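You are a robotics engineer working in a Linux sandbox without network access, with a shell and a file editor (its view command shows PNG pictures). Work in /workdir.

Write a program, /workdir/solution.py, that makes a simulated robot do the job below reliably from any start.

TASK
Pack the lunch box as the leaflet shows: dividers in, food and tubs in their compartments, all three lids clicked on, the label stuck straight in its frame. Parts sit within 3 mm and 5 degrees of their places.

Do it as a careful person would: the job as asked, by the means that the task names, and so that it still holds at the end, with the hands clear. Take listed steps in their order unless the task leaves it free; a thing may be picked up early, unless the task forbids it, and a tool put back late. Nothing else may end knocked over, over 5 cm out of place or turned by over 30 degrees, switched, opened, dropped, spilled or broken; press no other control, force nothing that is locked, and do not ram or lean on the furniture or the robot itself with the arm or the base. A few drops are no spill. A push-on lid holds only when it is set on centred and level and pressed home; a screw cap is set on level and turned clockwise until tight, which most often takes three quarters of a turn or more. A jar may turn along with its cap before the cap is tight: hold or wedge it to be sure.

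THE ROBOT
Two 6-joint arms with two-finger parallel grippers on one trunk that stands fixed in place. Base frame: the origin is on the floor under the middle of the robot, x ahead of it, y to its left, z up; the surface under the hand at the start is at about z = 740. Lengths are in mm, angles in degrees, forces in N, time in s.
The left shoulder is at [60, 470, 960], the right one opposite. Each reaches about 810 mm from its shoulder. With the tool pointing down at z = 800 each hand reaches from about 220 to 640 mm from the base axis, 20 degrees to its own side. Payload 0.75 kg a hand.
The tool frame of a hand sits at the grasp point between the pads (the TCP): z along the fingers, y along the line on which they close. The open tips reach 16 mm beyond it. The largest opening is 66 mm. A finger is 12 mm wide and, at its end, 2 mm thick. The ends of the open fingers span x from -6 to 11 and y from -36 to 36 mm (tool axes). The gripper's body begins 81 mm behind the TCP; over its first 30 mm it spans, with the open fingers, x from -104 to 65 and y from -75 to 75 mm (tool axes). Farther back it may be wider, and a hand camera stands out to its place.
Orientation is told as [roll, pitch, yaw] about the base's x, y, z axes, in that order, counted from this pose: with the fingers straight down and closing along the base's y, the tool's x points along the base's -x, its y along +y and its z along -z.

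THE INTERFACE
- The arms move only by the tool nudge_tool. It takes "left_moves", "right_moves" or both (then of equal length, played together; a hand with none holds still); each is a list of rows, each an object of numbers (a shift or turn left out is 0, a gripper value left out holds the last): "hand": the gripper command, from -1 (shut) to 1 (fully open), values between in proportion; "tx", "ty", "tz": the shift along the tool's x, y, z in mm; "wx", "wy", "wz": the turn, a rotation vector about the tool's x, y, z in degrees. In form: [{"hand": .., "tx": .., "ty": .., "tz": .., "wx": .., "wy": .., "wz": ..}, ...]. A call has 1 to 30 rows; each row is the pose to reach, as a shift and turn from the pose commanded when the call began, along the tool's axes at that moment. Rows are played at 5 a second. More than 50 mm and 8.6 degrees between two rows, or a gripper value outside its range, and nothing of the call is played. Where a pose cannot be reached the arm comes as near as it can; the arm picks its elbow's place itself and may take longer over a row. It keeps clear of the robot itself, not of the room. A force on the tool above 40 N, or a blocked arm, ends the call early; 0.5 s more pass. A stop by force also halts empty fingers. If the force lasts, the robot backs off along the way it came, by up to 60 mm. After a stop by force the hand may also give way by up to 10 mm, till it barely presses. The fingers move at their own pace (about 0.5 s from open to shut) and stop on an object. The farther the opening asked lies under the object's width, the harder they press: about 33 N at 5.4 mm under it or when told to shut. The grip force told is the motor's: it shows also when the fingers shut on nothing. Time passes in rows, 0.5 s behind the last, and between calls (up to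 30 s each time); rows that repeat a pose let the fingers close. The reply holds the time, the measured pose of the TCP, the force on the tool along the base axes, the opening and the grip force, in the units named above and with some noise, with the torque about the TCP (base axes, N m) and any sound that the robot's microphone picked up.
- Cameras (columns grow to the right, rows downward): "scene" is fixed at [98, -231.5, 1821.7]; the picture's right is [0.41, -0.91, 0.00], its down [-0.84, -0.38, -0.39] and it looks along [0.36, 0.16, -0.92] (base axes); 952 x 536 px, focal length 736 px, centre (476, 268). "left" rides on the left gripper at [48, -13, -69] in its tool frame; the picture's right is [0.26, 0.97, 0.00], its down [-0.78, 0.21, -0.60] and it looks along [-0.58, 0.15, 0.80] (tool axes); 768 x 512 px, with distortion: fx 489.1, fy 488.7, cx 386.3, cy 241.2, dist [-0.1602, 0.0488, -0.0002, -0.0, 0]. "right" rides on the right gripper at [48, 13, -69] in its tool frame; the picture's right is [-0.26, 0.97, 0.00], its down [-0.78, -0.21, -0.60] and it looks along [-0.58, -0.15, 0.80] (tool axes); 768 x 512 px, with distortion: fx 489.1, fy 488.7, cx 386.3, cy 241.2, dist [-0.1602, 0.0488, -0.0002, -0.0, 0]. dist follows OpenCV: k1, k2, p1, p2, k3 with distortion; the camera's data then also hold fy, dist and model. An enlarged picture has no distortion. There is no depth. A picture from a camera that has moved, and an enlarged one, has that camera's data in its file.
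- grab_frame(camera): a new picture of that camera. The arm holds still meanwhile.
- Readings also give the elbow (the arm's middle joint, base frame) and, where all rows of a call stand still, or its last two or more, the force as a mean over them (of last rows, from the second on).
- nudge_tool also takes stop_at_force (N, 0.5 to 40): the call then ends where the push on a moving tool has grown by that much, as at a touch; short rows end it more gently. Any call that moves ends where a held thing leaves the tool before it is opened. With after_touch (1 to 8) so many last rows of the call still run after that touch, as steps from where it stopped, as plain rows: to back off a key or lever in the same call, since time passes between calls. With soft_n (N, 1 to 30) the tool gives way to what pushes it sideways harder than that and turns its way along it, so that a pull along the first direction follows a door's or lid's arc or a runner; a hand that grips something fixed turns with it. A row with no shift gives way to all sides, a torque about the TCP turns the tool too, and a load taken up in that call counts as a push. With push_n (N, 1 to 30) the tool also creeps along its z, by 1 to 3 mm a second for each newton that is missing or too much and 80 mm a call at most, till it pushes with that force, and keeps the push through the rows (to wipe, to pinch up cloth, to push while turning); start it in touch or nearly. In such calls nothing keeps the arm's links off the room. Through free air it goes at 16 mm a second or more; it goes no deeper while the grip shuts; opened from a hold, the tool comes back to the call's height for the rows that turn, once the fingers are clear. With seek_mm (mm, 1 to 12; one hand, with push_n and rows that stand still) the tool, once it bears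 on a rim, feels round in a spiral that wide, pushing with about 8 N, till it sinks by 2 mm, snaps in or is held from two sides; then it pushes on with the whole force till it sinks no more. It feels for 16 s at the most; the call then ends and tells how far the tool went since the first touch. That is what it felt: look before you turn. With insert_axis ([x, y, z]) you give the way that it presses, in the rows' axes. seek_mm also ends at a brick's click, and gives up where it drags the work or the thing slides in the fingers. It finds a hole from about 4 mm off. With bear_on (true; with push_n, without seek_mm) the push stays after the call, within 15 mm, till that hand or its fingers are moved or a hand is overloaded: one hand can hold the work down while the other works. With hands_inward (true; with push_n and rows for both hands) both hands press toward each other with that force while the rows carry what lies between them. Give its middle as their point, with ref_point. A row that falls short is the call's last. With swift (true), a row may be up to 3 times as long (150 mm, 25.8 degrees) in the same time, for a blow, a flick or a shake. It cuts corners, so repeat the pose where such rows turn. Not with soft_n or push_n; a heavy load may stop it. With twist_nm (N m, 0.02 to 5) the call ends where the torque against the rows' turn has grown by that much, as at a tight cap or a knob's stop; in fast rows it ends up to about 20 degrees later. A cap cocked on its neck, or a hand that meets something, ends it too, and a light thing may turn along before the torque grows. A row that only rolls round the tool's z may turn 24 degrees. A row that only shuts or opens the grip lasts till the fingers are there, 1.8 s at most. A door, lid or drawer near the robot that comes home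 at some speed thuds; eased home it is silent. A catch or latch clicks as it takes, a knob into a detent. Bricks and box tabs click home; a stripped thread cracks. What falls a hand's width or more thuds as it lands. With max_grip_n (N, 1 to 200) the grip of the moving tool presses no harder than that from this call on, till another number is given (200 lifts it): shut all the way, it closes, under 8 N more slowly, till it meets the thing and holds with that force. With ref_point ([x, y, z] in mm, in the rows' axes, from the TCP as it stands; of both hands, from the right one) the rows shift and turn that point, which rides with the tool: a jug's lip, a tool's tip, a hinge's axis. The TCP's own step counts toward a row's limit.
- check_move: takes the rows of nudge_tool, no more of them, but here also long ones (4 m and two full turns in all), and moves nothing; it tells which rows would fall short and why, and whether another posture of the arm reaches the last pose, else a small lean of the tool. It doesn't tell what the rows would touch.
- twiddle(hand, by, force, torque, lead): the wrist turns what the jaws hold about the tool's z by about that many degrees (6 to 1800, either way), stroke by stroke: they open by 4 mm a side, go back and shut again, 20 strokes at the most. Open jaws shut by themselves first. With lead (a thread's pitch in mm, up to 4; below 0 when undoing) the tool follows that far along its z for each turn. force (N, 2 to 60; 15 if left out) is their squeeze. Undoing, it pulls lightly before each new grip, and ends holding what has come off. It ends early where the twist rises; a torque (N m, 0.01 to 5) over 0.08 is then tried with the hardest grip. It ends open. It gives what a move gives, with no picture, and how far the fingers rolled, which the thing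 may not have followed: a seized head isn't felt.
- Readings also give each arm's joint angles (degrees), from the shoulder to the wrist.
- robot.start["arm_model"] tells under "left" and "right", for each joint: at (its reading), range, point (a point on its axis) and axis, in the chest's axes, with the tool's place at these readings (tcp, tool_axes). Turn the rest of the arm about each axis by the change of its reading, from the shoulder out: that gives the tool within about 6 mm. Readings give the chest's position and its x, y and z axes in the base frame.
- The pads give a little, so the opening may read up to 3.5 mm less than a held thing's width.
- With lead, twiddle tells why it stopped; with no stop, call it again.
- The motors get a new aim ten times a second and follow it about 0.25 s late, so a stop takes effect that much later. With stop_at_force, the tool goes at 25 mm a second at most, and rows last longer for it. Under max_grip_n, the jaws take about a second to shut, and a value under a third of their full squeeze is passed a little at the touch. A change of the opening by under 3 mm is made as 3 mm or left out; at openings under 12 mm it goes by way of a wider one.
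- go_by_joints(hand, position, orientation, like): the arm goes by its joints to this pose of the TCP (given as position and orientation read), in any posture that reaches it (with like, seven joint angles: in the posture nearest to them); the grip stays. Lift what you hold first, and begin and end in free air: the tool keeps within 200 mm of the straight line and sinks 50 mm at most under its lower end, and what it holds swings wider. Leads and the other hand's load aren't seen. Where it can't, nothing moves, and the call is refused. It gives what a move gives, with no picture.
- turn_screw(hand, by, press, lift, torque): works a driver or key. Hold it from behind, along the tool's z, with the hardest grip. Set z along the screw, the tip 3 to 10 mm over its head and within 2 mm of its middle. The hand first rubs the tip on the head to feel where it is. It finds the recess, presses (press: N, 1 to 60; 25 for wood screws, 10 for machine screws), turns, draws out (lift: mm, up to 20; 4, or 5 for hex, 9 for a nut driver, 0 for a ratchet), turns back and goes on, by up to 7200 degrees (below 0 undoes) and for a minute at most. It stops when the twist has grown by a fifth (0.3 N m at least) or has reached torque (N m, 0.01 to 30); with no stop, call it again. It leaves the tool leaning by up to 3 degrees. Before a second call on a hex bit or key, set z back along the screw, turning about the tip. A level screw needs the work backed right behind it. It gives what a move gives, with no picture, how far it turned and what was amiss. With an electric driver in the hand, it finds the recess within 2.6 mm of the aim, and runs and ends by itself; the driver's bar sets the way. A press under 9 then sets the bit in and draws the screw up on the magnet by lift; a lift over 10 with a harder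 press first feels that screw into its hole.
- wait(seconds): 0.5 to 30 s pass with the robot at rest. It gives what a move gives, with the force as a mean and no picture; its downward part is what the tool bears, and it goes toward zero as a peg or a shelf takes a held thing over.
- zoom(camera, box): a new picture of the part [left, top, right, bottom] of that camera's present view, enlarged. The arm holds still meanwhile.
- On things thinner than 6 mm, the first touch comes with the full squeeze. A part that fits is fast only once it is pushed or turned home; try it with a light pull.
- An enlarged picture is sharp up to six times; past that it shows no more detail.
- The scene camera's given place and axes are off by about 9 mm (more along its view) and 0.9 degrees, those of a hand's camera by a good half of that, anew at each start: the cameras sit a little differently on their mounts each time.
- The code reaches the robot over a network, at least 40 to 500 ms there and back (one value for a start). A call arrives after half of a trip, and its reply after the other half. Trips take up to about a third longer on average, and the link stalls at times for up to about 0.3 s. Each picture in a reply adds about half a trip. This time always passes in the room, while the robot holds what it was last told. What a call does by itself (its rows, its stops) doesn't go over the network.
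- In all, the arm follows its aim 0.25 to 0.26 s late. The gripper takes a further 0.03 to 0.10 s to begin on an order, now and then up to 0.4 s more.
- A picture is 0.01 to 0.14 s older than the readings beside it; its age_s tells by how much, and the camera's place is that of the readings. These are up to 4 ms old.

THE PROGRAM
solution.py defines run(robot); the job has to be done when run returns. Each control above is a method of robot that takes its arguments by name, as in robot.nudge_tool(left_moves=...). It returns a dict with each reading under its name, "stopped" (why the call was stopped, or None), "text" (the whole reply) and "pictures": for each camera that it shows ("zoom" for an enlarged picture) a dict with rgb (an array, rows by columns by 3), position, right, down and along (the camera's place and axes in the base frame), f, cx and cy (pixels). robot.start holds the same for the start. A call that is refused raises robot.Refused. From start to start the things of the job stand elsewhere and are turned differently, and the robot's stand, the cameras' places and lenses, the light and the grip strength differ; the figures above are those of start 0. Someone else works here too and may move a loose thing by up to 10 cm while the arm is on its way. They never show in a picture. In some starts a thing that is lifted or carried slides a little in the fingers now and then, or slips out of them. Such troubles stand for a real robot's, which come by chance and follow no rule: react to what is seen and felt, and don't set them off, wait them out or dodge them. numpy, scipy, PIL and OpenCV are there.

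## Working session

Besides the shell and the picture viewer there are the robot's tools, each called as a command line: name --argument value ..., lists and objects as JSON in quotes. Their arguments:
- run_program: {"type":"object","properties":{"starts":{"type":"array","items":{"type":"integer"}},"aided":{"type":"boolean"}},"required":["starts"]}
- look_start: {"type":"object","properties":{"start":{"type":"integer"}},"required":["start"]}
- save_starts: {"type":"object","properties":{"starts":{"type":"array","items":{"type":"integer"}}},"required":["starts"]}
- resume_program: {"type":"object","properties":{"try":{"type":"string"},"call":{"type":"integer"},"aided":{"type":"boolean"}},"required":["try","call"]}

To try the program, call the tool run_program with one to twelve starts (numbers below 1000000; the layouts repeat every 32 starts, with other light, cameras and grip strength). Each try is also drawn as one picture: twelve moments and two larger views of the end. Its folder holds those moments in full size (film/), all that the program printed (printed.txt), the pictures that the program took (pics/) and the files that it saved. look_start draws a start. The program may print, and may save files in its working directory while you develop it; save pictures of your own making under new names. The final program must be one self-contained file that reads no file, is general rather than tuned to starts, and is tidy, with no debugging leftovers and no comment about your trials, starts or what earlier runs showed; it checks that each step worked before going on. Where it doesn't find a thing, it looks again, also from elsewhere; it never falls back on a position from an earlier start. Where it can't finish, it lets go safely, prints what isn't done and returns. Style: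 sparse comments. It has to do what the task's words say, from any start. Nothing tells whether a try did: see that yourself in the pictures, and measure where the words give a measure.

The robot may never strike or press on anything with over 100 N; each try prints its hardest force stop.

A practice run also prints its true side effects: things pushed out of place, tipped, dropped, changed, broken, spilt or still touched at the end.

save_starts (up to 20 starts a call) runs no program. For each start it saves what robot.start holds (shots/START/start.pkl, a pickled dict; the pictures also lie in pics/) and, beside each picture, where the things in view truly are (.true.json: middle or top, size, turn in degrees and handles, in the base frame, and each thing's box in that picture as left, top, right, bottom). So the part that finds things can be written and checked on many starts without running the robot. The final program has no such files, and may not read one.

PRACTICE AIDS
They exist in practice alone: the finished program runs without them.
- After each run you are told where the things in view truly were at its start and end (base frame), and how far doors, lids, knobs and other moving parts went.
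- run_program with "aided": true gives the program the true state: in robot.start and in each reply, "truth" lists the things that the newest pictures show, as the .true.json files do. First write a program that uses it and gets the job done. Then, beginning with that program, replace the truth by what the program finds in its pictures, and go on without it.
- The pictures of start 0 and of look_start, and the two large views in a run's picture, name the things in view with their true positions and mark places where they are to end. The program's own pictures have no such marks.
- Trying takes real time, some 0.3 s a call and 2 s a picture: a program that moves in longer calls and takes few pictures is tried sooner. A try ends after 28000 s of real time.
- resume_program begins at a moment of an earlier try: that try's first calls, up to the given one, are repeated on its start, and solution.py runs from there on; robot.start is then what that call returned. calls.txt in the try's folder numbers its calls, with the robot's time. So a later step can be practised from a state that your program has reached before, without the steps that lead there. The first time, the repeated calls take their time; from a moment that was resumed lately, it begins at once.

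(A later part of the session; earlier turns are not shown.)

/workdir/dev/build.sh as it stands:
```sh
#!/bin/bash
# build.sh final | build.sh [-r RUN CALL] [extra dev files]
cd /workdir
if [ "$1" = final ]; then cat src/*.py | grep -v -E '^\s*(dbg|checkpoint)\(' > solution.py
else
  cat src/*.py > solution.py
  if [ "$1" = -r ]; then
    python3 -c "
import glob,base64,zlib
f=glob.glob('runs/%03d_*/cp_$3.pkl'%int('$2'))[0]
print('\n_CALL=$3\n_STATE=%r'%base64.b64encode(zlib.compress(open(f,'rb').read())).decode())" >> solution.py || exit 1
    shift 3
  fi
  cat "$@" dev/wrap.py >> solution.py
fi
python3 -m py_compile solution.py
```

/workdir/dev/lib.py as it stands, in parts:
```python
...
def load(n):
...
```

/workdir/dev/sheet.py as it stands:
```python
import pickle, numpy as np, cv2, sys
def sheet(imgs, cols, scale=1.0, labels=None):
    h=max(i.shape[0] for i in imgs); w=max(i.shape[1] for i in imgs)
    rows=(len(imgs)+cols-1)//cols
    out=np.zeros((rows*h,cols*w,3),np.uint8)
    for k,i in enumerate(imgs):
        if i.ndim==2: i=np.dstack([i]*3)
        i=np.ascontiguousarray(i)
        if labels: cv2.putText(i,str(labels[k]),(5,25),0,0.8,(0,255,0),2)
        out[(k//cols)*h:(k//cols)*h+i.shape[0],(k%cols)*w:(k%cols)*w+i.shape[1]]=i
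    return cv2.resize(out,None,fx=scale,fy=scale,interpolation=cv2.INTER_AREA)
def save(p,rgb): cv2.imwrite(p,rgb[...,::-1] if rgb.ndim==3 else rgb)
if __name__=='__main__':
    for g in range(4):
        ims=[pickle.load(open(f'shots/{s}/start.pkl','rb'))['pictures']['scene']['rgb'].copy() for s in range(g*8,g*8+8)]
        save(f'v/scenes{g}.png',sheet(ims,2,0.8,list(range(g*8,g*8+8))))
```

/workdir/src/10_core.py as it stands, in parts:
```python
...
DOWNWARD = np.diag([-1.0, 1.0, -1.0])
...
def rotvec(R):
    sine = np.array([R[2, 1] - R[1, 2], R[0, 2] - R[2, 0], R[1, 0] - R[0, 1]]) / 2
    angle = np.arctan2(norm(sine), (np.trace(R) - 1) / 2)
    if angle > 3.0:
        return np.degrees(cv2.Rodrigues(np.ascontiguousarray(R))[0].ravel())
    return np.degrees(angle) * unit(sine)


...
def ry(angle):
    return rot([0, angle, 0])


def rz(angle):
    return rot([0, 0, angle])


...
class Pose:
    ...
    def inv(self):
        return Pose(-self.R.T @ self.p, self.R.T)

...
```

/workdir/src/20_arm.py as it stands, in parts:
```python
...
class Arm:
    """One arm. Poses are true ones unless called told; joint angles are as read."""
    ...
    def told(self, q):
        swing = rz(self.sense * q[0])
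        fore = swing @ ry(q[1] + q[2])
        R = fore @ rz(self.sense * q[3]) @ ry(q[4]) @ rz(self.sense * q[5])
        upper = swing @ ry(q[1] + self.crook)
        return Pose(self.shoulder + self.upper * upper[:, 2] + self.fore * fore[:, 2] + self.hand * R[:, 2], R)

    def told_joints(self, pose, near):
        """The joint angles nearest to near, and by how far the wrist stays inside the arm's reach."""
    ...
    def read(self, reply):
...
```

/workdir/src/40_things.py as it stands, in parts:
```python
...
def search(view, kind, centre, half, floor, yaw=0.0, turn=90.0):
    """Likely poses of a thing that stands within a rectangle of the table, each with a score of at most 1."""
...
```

```bash
cd /workdir; cat runs/015_start2/dev.txt | cut -c1-220 | head -150; python3 - <<'E'
import sys; sys.path.insert(0,'dev')
from lib import *
L=load(15)
for i,(n,kw,r) in enumerate(L):
    if n=='nudge_tool' and i>8: print(i+133,len(kw['left_moves']) if 'left_moves' in kw else 'R',r['left_position'],r['left_ft_force'],r['left_width'],r['left_finger_force'],r['stopped'])
print(L[-3][2]['text'])
E
```

```text
== checkpoint 133 t 0
[134]       sight croquette [321.2  276.61 744.  ] 96.2 score 0.71 fit 0.71 vis 1.00 like 0.78 [([323.0, 278.0, 759.0], -85.0, 0)]
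[134]       sight rib [332.56 179.62 744.  ] 96.8 score 0.68 fit 0.71 vis 1.00 like 0.83 [([332.0, 178.0, 758.0], -85.0, 0)]
[134]       sight chicken bite [244.16 274.73 744.  ] -0.0 score 0.71 fit 0.80 vis 1.00 like 0.74 [([245.0, 276.0, 758.0], -85.0, 0)]
[134]       sight chicken bite [250.33 208.33 744.  ] -0.0 score 0.68 fit 0.82 vis 1.00 like 0.67 [([251.0, 209.0, 758.0], -85.0, 0)]
[135] croquette left relay cost 0.4 lean 0 [296.  -8. 740.] [ 37.15  20.75 126.14  -0.04  32.97 -46.69] [ 64.11  50.73  67.14  -0.04  61.99 -25.93]
[137]    mishap the croquette isn't where it was
== checkpoint 138 t 335.8
[139]       sight croquette [295.32 262.92 740.  ] 96.3 score 0.73 fit 0.69 vis 1.00 like 0.79 [([296.0, 263.0, 759.0], -84.0, 0)]
[140]       sight croquette [294.74 261.51 744.  ] 97.0 score 0.69 fit 0.72 vis 1.00 like 0.75 [([296.0, 263.0, 759.0], -84.0, 0)]
[140]       sight rib [332.7 179.6 744. ] 96.7 score 0.69 fit 0.76 vis 1.00 like 0.75 [([332.0, 178.0, 758.0], -85.0, 0)]
[140]       sight chicken bite [244.06 274.62 744.  ] 0.0 score 0.65 fit 0.84 vis 1.00 like 0.70 [([245.0, 276.0, 758.0], -85.0, 0)]
[140]       sight chicken bite [250.24 208.3  744.  ] -0.0 score 0.66 fit 0.85 vis 1.00 like 0.70 [([251.0, 209.0, 758.0], -85.0, 0)]
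[141] croquette left relay cost 13.2 lean 30 [240. -18. 740.] [ 52.11  33.92 108.4  -16.6   64.76 -20.34] [ 81.85  46.67  82.28 -38.13  52.84 -74.36]
[143]       sight croquette [296.43 262.66 744.  ] 97.5 score 0.67 fit 0.76 vis 1.00 like 0.64 [([296.0, 263.0, 759.0], -84.0, 0)]
[143]    spot [1.68 1.15 0.49]
[145]       lower [ 0.91  2.01 -1.73  0.43  0.16  0.32] [-1.1  4.   3.1]
[149]    grip [-0.29 -1.79  0.68  0.17 -0.14 -0.53] width 43.2 force 3.6
   <call 150 t=363.6> None ["left hand out of reach, approached as far as the arm can: row 23 (row 23: the arm would meet the robot's body; short by 21.0 mm and 6.0 degrees)"]
[150]    mishap the croquette didn't get there
   <call 151 t=365.8> None ["left hand out of reach, approached as far as the arm can: row 6 (row 6: the arm would meet the robot's body; short by 10.0 mm and 2.0 degrees)"]
[151]    mishap the croquette didn't get there
   <call 152 t=368.0> None ["left hand out of reach, approached as far as the arm can: row 6 (row 6: the arm would meet the robot's body; short by 14.0 mm and 1.0 degrees)"]
[152]    mishap the croquette didn't get there
   <call 153 t=370.2> None ["left hand out of reach, approached as far as the arm can: row 6 (row 6: the arm would meet the robot's body; short by 20.0 mm and 1.0 degrees)"]
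[153]    mishap the croquette didn't get there
   <call 154 t=372.4> None ["left hand out of reach, approached as far as the arm can: row 5 (row 5: the arm would meet the robot's body; short by 5.0 mm and 0.0 degrees)"]
[154]    mishap the croquette didn't get there
Traceback (most recent call last):
  File "solution.py", line 1630, in run
    _R[0] = _Log(robot); _run(_R[0])
                         ~~~~^^^^^^^
  File "solution.py", line 1574, in run
    c.pack(c.things[:12])
    ~~~~~~^^^^^^^^^^^^^^^
  File "solution.py", line 1550, in pack
    self.move(thing)
    ~~~~~~~~~^^^^^^^
  File "solution.py", line 1498, in move
    self.deliver(thing, plan, held, boxed)
    ~~~~~~~~~~~~^^^^^^^^^^^^^^^^^^^^^^^^^^
  File "solution.py", line 1515, in deliver
    raise Failed("the %s doesn't go into its place" % thing.kind.name)
<run_path>.Failed: the croquette doesn't go into its place
real 54 s, cpu 7 s, sim 372.4
142 23 [296.8, 246.1, 806.4] [-1.0, 2.6, 2.1] 61.0 0.0 None
144 2 [296.2, 255.7, 805.3] [3.6, -5.7, -3.7] 61.0 0.1 None
145 9 [297.0, 256.1, 763.3] [-1.1, 4.0, 3.1] 61.0 0.1 None
146 1 [296.7, 256.2, 763.8] [0.2, -0.4, -3.0] 61.0 0.0 None
147 1 [295.7, 252.5, 765.6] [2.1, -1.5, -4.8] 61.0 0.0 None
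148 1 [295.8, 252.5, 765.7] [1.4, -1.6, -1.6] 61.0 0.0 None
149 1 [295.8, 252.3, 765.7] [1.9, -2.4, 0.3] 43.2 3.6 None
150 25 [250.0, 11.5, 800.7] [0.2, 8.9, 4.5] 43.2 3.5 None
151 8 [232.8, -6.2, 801.0] [-0.5, 8.8, 6.1] 43.2 3.4 None
152 7 [229.5, -15.7, 801.1] [-0.5, 8.3, 5.6] 43.2 3.2 None
153 7 [223.9, -19.5, 803.8] [0.2, -0.3, 2.1] 43.2 3.5 None
154 7 [224.0, -15.8, 801.5] [-0.1, 3.5, 1.1] 43.2 3.6 None
time_s: 368.0
left_position: [229.5, -15.7, 801.1]
left_orientation: [-0.5, 30.0, -179.3]
left_ft_force: [-0.5, 8.3, 5.6]
left_ft_torque: [-0.07, 0.55, -0.23]
left_width: 43.2
left_finger_force: 3.2
left_joint angles: [81.9, 42.1, 0.0, 82.1, -36.0, 57.8, -77.1]
left_elbow: [95.0, 227.0, 1143.0]
left hand out of reach, approached as far as the arm can: row 6 (row 6: the arm would meet the robot's body; short by 14.0 mm and 1.0 degrees)
right_position: [276.1, -528.6, 1065.6]
right_orientation: [0.7, -0.1, -15.2]
right_ft_force: [1.5, -0.4, -0.3]
right_ft_torque: [0.02, -0.01, -0.07]
right_width: 19.8
right_finger_force: 0.1
right_joint angles: [-15.8, -25.7, 0.0, 113.9, 0.7, 91.7, -0.6]
right_elbow: [-12.9, -449.0, 1255.9]
left joints allow a turn about the tool's z of: [0.0, 0.0]
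chest position: [-0.0, -0.1, 960.0]
chest axes: [[1.0, 0.0, 0.0], [0.0, 1.0, 0.0], [0.0, 0.0, 1.0]]
```

```bash
cd /workdir; cat > dev/x_probe.py <<'E'


def run(robot):
    arm = Arm(robot, 'left'); base = arm.told(arm.command).inv()
    def short(poses):
        rows = []
        for P in poses:
            s = base * P; rows.append(dict(zip(("tx", "ty", "tz", "wx", "wy", "wz"), map(float, np.r_[s.p, rotvec(s.R)]))))
        return robot.check_move(left_moves=rows)['text']
    for y, z, yaw, pitch in [(100, 760, 0, 0), (100, 800, 0, 0), (100, 840, 0, 0), (100, 880, 0, 0), (100, 920, 0, 0), (100, 1000, 0, 0), (100, 760, -90, 0), (100, 800, -90, 0), (100, 760, -179, 0), (100, 800, -179, 0), (100, 760, 0, -30), (100, 800, 0, -30), (100, 760, -179, 30), (100, 800, -179, 30), (0, 760, 0, 0), (0, 800, 0, 0), (0, 900, 0, 0), (0, 1000, 0, 0), (250, 760, 0, 0), (250, 800, 0, 0), (250, 800, 0, -30)]:
        R = rz(yaw) @ ry(pitch) @ DOWNWARD
        print('##', y, z, yaw, pitch, R[:, 2]); print(short([Pose([330, y, z], rz(yaw / 2) @ DOWNWARD)] + [Pose([x, y, z], R) for x in range(330, 40, -10)])[:600])
E
dev/build.sh dev/x_probe.py
```

```text
(no output)
```

run_program --starts '[2]' --aided true

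```text
start 2: the program ran to its end; ended at 10 s after 21 calls; force stops 0; side effects: none; picture: runs/016_start2/film.png
truly, at the start (base frame, mm): cream lunch box middle [348.0, -179.0, 765.0], turned -86.0 degrees; long divider middle [564.0, -134.0, 766.0], turned -89.0 degrees; short divider middle [494.0, -136.0, 766.0], turned -89.0 degrees; short divider middle [529.0, -135.0, 766.0], turned -89.0 degrees; small croquette middle [323.0, 278.0, 759.0], turned -85.0 degrees; glazed rib middle [332.0, 178.0, 758.0], turned -85.0 degrees; rice roll slice middle [340.0, 83.0, 755.0], turned -85.0 degrees; rice roll slice middle [264.0, 77.0, 755.0], turned -85.0 degrees; chicken bite middle [245.0, 276.0, 758.0], turned -85.0 degrees; chicken bite middle [251.0, 209.0, 758.0], turned -85.0 degrees; chicken bite middle [256.0, 142.0, 758.0], turned -85.0 degrees; radish tub middle [486.0, 236.0, 755.0], turned 91.0 degrees; sauce tub middle [589.0, 236.0, 755.0], turned -17.0 degrees; lunch box label middle [482.0, -386.0, 815.0], turned -101.0 degrees; round tub lid middle [452.0, 28.0, 745.0], turned -165.0 degrees; round tub lid middle [547.0, 131.0, 745.0], turned 150.0 degrees
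truly, at the end (base frame, mm): cream lunch box middle [348.0, -179.0, 765.0], turned -86.0 degrees; long divider middle [564.0, -134.0, 766.0], turned -89.0 degrees; short divider middle [494.0, -136.0, 766.0], turned -89.0 degrees; short divider middle [529.0, -135.0, 766.0], turned -89.0 degrees; small croquette middle [323.0, 278.0, 759.0], turned -85.0 degrees; glazed rib middle [332.0, 178.0, 758.0], turned -85.0 degrees; rice roll slice middle [340.0, 83.0, 755.0], turned -85.0 degrees; rice roll slice middle [264.0, 77.0, 755.0], turned -85.0 degrees; chicken bite middle [245.0, 276.0, 758.0], turned -85.0 degrees; chicken bite middle [251.0, 209.0, 758.0], turned -85.0 degrees; chicken bite middle [256.0, 142.0, 758.0], turned -85.0 degrees; radish tub middle [486.0, 236.0, 755.0], turned 91.0 degrees; sauce tub middle [589.0, 236.0, 755.0], turned -17.0 degrees; lunch box label middle [482.0, -386.0, 815.0], turned -101.0 degrees; round tub lid middle [452.0, 28.0, 745.0], turned -165.0 degrees; round tub lid middle [547.0, 131.0, 745.0], turned 150.0 degrees
```

```bash
cd /workdir; python3 - <<'E'
import re
t=open('runs/016_start2/dev.txt').read()
for b in t.split('##')[1:3]: print(b[:700])
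for b in t.split('##')[1:]:
    h=b.split('\n')[0]; m=re.search(r'rows? (\d+)[^\n]*',b)
    print(h, '| x=',330-10*(int(m.group(1))-2) if m else None, m and m.group(0)[:130])
E
```

```text
 100 760 0 0 [ 0.  0. -1.]
left hand would fall short: row 16, 17, 18, 19, 20, 21, 22, 23, 24, 25, 26, 27, 28, 29, 30 (row 16: the arm would meet the robot's body; short by 12.0 mm and 0.0 degrees; no clear posture reaches the last pose from here)

 100 800 0 0 [ 0.  0. -1.]
left hand would fall short: row 17, 18, 19, 20, 21, 22, 23, 24, 25, 26, 27, 28, 29, 30 (row 17: the arm would meet the robot's body; short by 12.0 mm and 0.0 degrees; no clear posture reaches the last pose from here)

 100 760 0 0 [ 0.  0. -1.] | x= 190 row 16, 17, 18, 19, 20, 21, 22, 23, 24, 25, 26, 27, 28, 29, 30 (row 16: the arm would meet the robot's body; short by 12.0 mm and 
 100 800 0 0 [ 0.  0. -1.] | x= 180 row 17, 18, 19, 20, 21, 22, 23, 24, 25, 26, 27, 28, 29, 30 (row 17: the arm would meet the robot's body; short by 12.0 mm and 0.0 
 100 840 0 0 [ 0.  0. -1.] | x= 180 row 17, 18, 19, 20, 21, 22, 23, 24, 25, 26, 27, 28, 29, 30 (row 17: the arm would meet the robot's body; short by 3.0 mm and 0.0 d
 100 880 0 0 [ 0.  0. -1.] | x= None None
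 100 920 0 0 [ 0.  0. -1.] | x= None None
 100 1000 0 0 [ 0.  0. -1.] | x= None None
 100 760 -90 0 [ 0.  0. -1.] | x= 230 row 12, 13, 14, 15, 16, 17, 18, 19, 20, 21, 22, 23, 24, 25, 26, 27, 28, 29, 30 (row 12: the arm would meet the robot's body; short
 100 800 -90 0 [ 0.  0. -1.] | x= 220 row 13, 14, 15, 16, 17, 18, 19, 20, 21, 22, 23, 24, 25, 26, 27, 28, 29, 30 (row 13: the arm would meet the robot's body; short by 
 100 760 -179 0 [ 0.  0. -1.] | x= 190 row 16, 17, 18, 19, 20, 21, 22, 23, 24, 25, 26, 27, 28, 29, 30 (row 16: the arm would meet the robot's body; short by 11.0 mm and 
 100 800 -179 0 [ 0.  0. -1.] | x= 180 row 17, 18, 19, 20, 21, 22, 23, 24, 25, 26, 27, 28, 29, 30 (row 17: the arm would meet the robot's body; short by 13.0 mm and 0.0 
 100 760 0 -30 [ 0.5   0.   -0.87] | x= 260 row 9, 10, 11, 12, 13, 14, 15, 16, 17, 18, 19, 20, 21, 22, 23, 24, 25, 26, 27, 28, 29, 30 (row 9: the arm would meet the robot's b
 100 800 0 -30 [ 0.5   0.   -0.87] | x= 210 row 14, 15, 16, 17, 18, 19, 20, 21, 22, 23, 24, 25, 26, 27, 28, 29, 30 (row 14: the arm would meet the robot's body; short by 12.0
 100 760 -179 30 [ 0.5   0.01 -0.87] | x= 330 row 2, 3, 4, 5, 6, 7, 8, 9, 10, 11, 12, 13, 14, 15, 16, 17, 18, 19, 20, 21, 22, 23, 24, 25, 26, 27, 28, 29, 30 (row 2: the arm wou
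 100 800 -179 30 [ 0.5   0.01 -0.87] | x= 230 row 12, 13, 14, 15, 16, 17, 18, 19, 20, 21, 22, 23, 24, 25, 26, 27, 28, 29, 30 (row 12: the arm would meet the robot's body; short
 0 760 0 0 [ 0.  0. -1.] | x= 190 row 16, 17, 18, 19, 20, 21, 22, 23, 24, 25, 26, 27, 28, 29, 30 (row 16: the arm would meet the robot's body; short by 12.0 mm and 
 0 800 0 0 [ 0.  0. -1.] | x= 180 row 17, 18, 19, 20, 21, 22, 23, 24, 25, 26, 27, 28, 29, 30 (row 17: the arm would meet the robot's body; short by 12.0 mm and 0.0 
 0 900 0 0 [ 0.  0. -1.] | x= None None
 0 1000 0 0 [ 0.  0. -1.] | x= 320 row 3, 4, 5, 6, 7, 8, 9, 10, 11, 12, 13, 14, 15, 16, 17, 18, 19, 20, 21, 22, 23, 24, 25, 26, 27, 28, 29, 30 (row 3: the arm would 
 250 760 0 0 [ 0.  0. -1.] | x= 220 row 13, 14, 15, 16, 17, 18, 19, 20, 21, 22, 23, 24, 25, 26, 27, 28, 29, 30 (row 13: the arm would meet the robot's body; short by 
 250 800 0 0 [ 0.  0. -1.] | x= 180 row 17, 18, 19, 20, 21, 22, 23, 24, 25, 26, 27, 28, 29, 30 (row 17: the arm would meet the robot's body; short by 12.0 mm and 0.0 
 250 800 0 -30 [ 0.5   0.   -0.87] | x= 220 row 13, 14, 15, 16, 17, 18, 19, 20, 21, 22, 23, 24, 25, 26, 27, 28, 29, 30 (row 13: the arm would meet the robot's body; short by 
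```

View /workdir/runs/015_start2/film/11_373s.png

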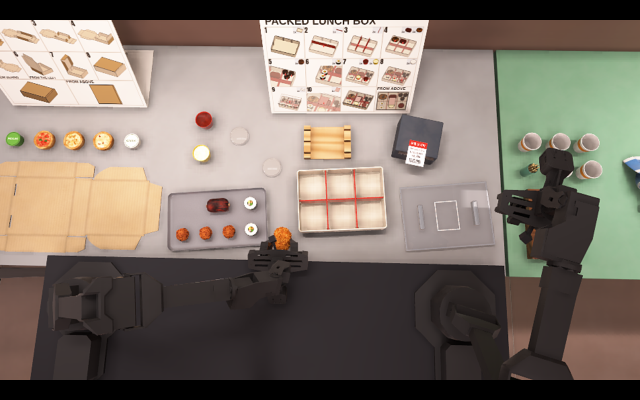

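```bash
cd /workdir; cat > dev/x_probe.py <<'E'


def run(robot):
    import re
    arm = Arm(robot, 'left'); base = arm.told(arm.command).inv()
    print(arm.limits)
    def short(poses):
        rows = []
        for P in poses:
            s = base * P; rows.append(dict(zip(("tx", "ty", "tz", "wx", "wy", "wz"), map(float, np.r_[s.p, rotvec(s.R)]))))
        return robot.check_move(left_moves=rows)['text']
    for z, yaw, pitch in [(755, 0, 0), (755, -90, 0), (755, -170, 0), (755, 0, 20), (755, 0, -20), (800, 0, 0)]:
      for y in (100, 200, 250, 300, 350, 400, 470):
        R = rz(yaw) @ ry(pitch) @ DOWNWARD
        t = short([Pose([380, y, z + 50], rz(yaw / 2) @ DOWNWARD)] + [Pose([x, y, z], R) for x in range(400, 150, -10)])
        m = re.search(r'\(row (\d+): ([^;]*); short by ([\d.]+)', t)
        x = m and 400 - 10 * (int(m.group(1)) - 2) + float(m.group(3))
        P = Pose([x or 0, y, z], R); q, spare = arm.told_joints(P, np.zeros(6))
        print(z, yaw, pitch, 'y', y, 'x', x, m and m.group(2), q.round(), round(arm.upper + arm.fore - spare))
E
dev/build.sh dev/x_probe.py
```

```text
(no output)
```

run_program --starts '[2]' --aided true

```text
start 2: the program ran to its end; ended at 20 s after 42 calls; force stops 0; side effects: none; picture: runs/017_start2/film.png
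truly, at the start (base frame, mm): cream lunch box middle [348.0, -179.0, 765.0], turned -86.0 degrees; long divider middle [564.0, -134.0, 766.0], turned -89.0 degrees; short divider middle [494.0, -136.0, 766.0], turned -89.0 degrees; short divider middle [529.0, -135.0, 766.0], turned -89.0 degrees; small croquette middle [323.0, 278.0, 759.0], turned -85.0 degrees; glazed rib middle [332.0, 178.0, 758.0], turned -85.0 degrees; rice roll slice middle [340.0, 83.0, 755.0], turned -85.0 degrees; rice roll slice middle [264.0, 77.0, 755.0], turned -85.0 degrees; chicken bite middle [245.0, 276.0, 758.0], turned -85.0 degrees; chicken bite middle [251.0, 209.0, 758.0], turned -85.0 degrees; chicken bite middle [256.0, 142.0, 758.0], turned -85.0 degrees; radish tub middle [486.0, 236.0, 755.0], turned 91.0 degrees; sauce tub middle [589.0, 236.0, 755.0], turned -17.0 degrees; lunch box label middle [482.0, -386.0, 815.0], turned -101.0 degrees; round tub lid middle [452.0, 28.0, 745.0], turned -165.0 degrees; round tub lid middle [547.0, 131.0, 745.0], turned 150.0 degrees
truly, at the end (base frame, mm): cream lunch box middle [348.0, -179.0, 765.0], turned -86.0 degrees; long divider middle [564.0, -134.0, 766.0], turned -89.0 degrees; short divider middle [494.0, -136.0, 766.0], turned -89.0 degrees; short divider middle [529.0, -135.0, 766.0], turned -89.0 degrees; small croquette middle [323.0, 278.0, 759.0], turned -85.0 degrees; glazed rib middle [332.0, 178.0, 758.0], turned -85.0 degrees; rice roll slice middle [340.0, 83.0, 755.0], turned -85.0 degrees; rice roll slice middle [264.0, 77.0, 755.0], turned -85.0 degrees; chicken bite middle [245.0, 276.0, 758.0], turned -85.0 degrees; chicken bite middle [251.0, 209.0, 758.0], turned -85.0 degrees; chicken bite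 middle [256.0, 142.0, 758.0], turned -85.0 degrees; radish tub middle [486.0, 236.0, 755.0], turned 91.0 degrees; sauce tub middle [589.0, 236.0, 755.0], turned -17.0 degrees; lunch box label middle [482.0, -386.0, 815.0], turned -101.0 degrees; round tub lid middle [452.0, 28.0, 745.0], turned -165.0 degrees; round tub lid middle [547.0, 131.0, 745.0], turned 150.0 degrees
```

```bash
cd /workdir; cat runs/017_start2/dev.txt
```

```text
[[-175.  175.]
 [-104.   70.]
 [   2.  178.]
 [-175.  175.]
 [-105.  126.]
 [-175.  175.]]
755 0 0 y 100 x 231.0 the arm would meet the robot's body [ 65.  32. 107.  -0.  41.  65.] 408
755 0 0 y 200 x 232.0 the arm would meet the robot's body [ 58.  22. 127.  -0.  30.  58.] 320
755 0 0 y 250 x 234.0 the arm would meet the robot's body [ 52.  18. 136.  -0.  25.  52.] 281
755 0 0 y 300 x 234.0 the arm would meet the robot's body [ 44.  15. 144.  -0.  21.  44.] 243
755 0 0 y 350 x 234.0 the arm would meet the robot's body [ 35.  12. 150.  -0.  17.  35.] 211
755 0 0 y 400 x 235.0 the arm would meet the robot's body [ 22.  10. 155.  -0.  15.  22.] 189
755 0 0 y 470 x 235.0 the arm would meet the robot's body [ -0.   9. 158.  -0.  13.  -0.] 175
755 -90 0 y 100 x 248.0 the arm would meet the robot's body [ 63.  33. 105.  -0.  42. -27.] 415
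755 -90 0 y 200 x 250.0 the arm would meet the robot's body [ 55.  24. 125.  -0.  31. -35.] 330
755 -90 0 y 250 x 250.0 the arm would meet the robot's body [ 49.  19. 134.  -0.  27. -41.] 291
755 -90 0 y 300 x 250.0 the arm would meet the robot's body [ 42.  16. 141.  -0.  23. -48.] 255
755 -90 0 y 350 x 250.0 the arm would meet the robot's body [ 32.  13. 148.  -0.  19. -58.] 225
755 -90 0 y 400 x 250.0 the arm would meet the robot's body [ 20.  11. 152.  -0.  16. -70.] 203
755 -90 0 y 470 x 250.0 the arm would meet the robot's body [ -0.  10. 155.  -0.  15. -90.] 190
755 -170 0 y 100 x 211.0 the arm would meet the robot's body [  68.   31.  109.   -0.   40. -102.] 400
755 -170 0 y 200 x 211.0 the arm would meet the robot's body [  61.   21.  130.   -0.   29. -109.] 309
755 -170 0 y 250 x 211.0 the arm would meet the robot's body [  56.   17.  139.   -0.   24. -114.] 267
755 -170 0 y 300 x 211.0 the arm would meet the robot's body [  48.   14.  147.   -0.   19. -122.] 227
755 -170 0 y 350 x 211.0 the arm would meet the robot's body [  38.   11.  154.   -0.   15. -132.] 193
755 -170 0 y 400 x 259.0 the arm would meet the robot's body [  19.   12.  150.   -0.   17. -151.] 211
755 -170 0 y 470 x 278.0 the arm would meet the robot's body [  -0.   13.  149.   -0.   18. -170.] 218
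755 0 20 y 100 x 184.0 the arm would meet the robot's body [ 63.  35. 104.  23.  52.  47.] 417
755 0 20 y 200 x 184.0 the arm would meet the robot's body [ 55.  26. 125.  24.  44.  35.] 332
755 0 20 y 250 x 184.0 the arm would meet the robot's body [ 49.  22. 133.  23.  40.  29.] 293
755 0 20 y 300 x 184.0 the arm would meet the robot's body [ 41.  19. 141.  22.  37.  22.] 257
755 0 20 y 350 x 184.0 the arm would meet the robot's body [ 32.  17. 147.  18.  35.  15.] 227
755 0 20 y 400 x 185.0 the arm would meet the robot's body [ 20.  15. 151.  12.  33.   8.] 206
755 0 20 y 470 x 199.0 the arm would meet the robot's body [ -0.  15. 151.  -0.  34.  -0.] 208
755 0 -20 y 100 x 264.0 the arm would meet the robot's body [ 70.  33. 110. -34.  35.  97.] 394
755 0 -20 y 200 x 264.0 the arm would meet the robot's body [ 63.  23. 131. -49.  24. 108.] 303
755 0 -20 y 250 x 264.0 the arm would meet the robot's body [ 58.  19. 141. -62.  19. 117.] 259
755 0 -20 y 300 x 264.0 the arm would meet the robot's body [ 51.  16. 149. -82.  16. 131.] 218
755 0 -20 y 350 x 264.0 the arm would meet the robot's body [ 41.  13. 156.  69. -14. -29.] 182
755 0 -20 y 400 x 264.0 the arm would meet the robot's body [ 27.  12. 162.  38. -15. -11.] 154
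755 0 -20 y 470 x 388.0 the arm can't take that pose from this posture [ -0.  19. 140.  -0.   0.  -0.] 260
800 0 0 y 100 x 192.0 the arm would meet the robot's body [ 70.  24. 110.  -0.  46.  70.] 395
800 0 0 y 200 x 192.0 the arm would meet the robot's body [ 64.  12. 131.  -0.  37.  64.] 303
800 0 0 y 250 x 192.0 the arm would meet the robot's body [ 59.   7. 140.  -0.  33.  59.] 260
800 0 0 y 300 x 192.0 the arm would meet the robot's body [ 52.   1. 149.  -0.  30.  52.] 219
800 0 0 y 350 x 194.0 the arm would meet the robot's body [ 42.  -4. 156.  -0.  28.  42.] 184
800 0 0 y 400 x 195.0 the arm would meet the robot's body [ 27.  -9. 161.  -0.  28.  27.] 157
800 0 0 y 470 x 226.0 the arm would meet the robot's body [ -0.  -6. 159.  -0.  28.  -0.] 171
real 13 s, cpu 1 s, sim 0
```

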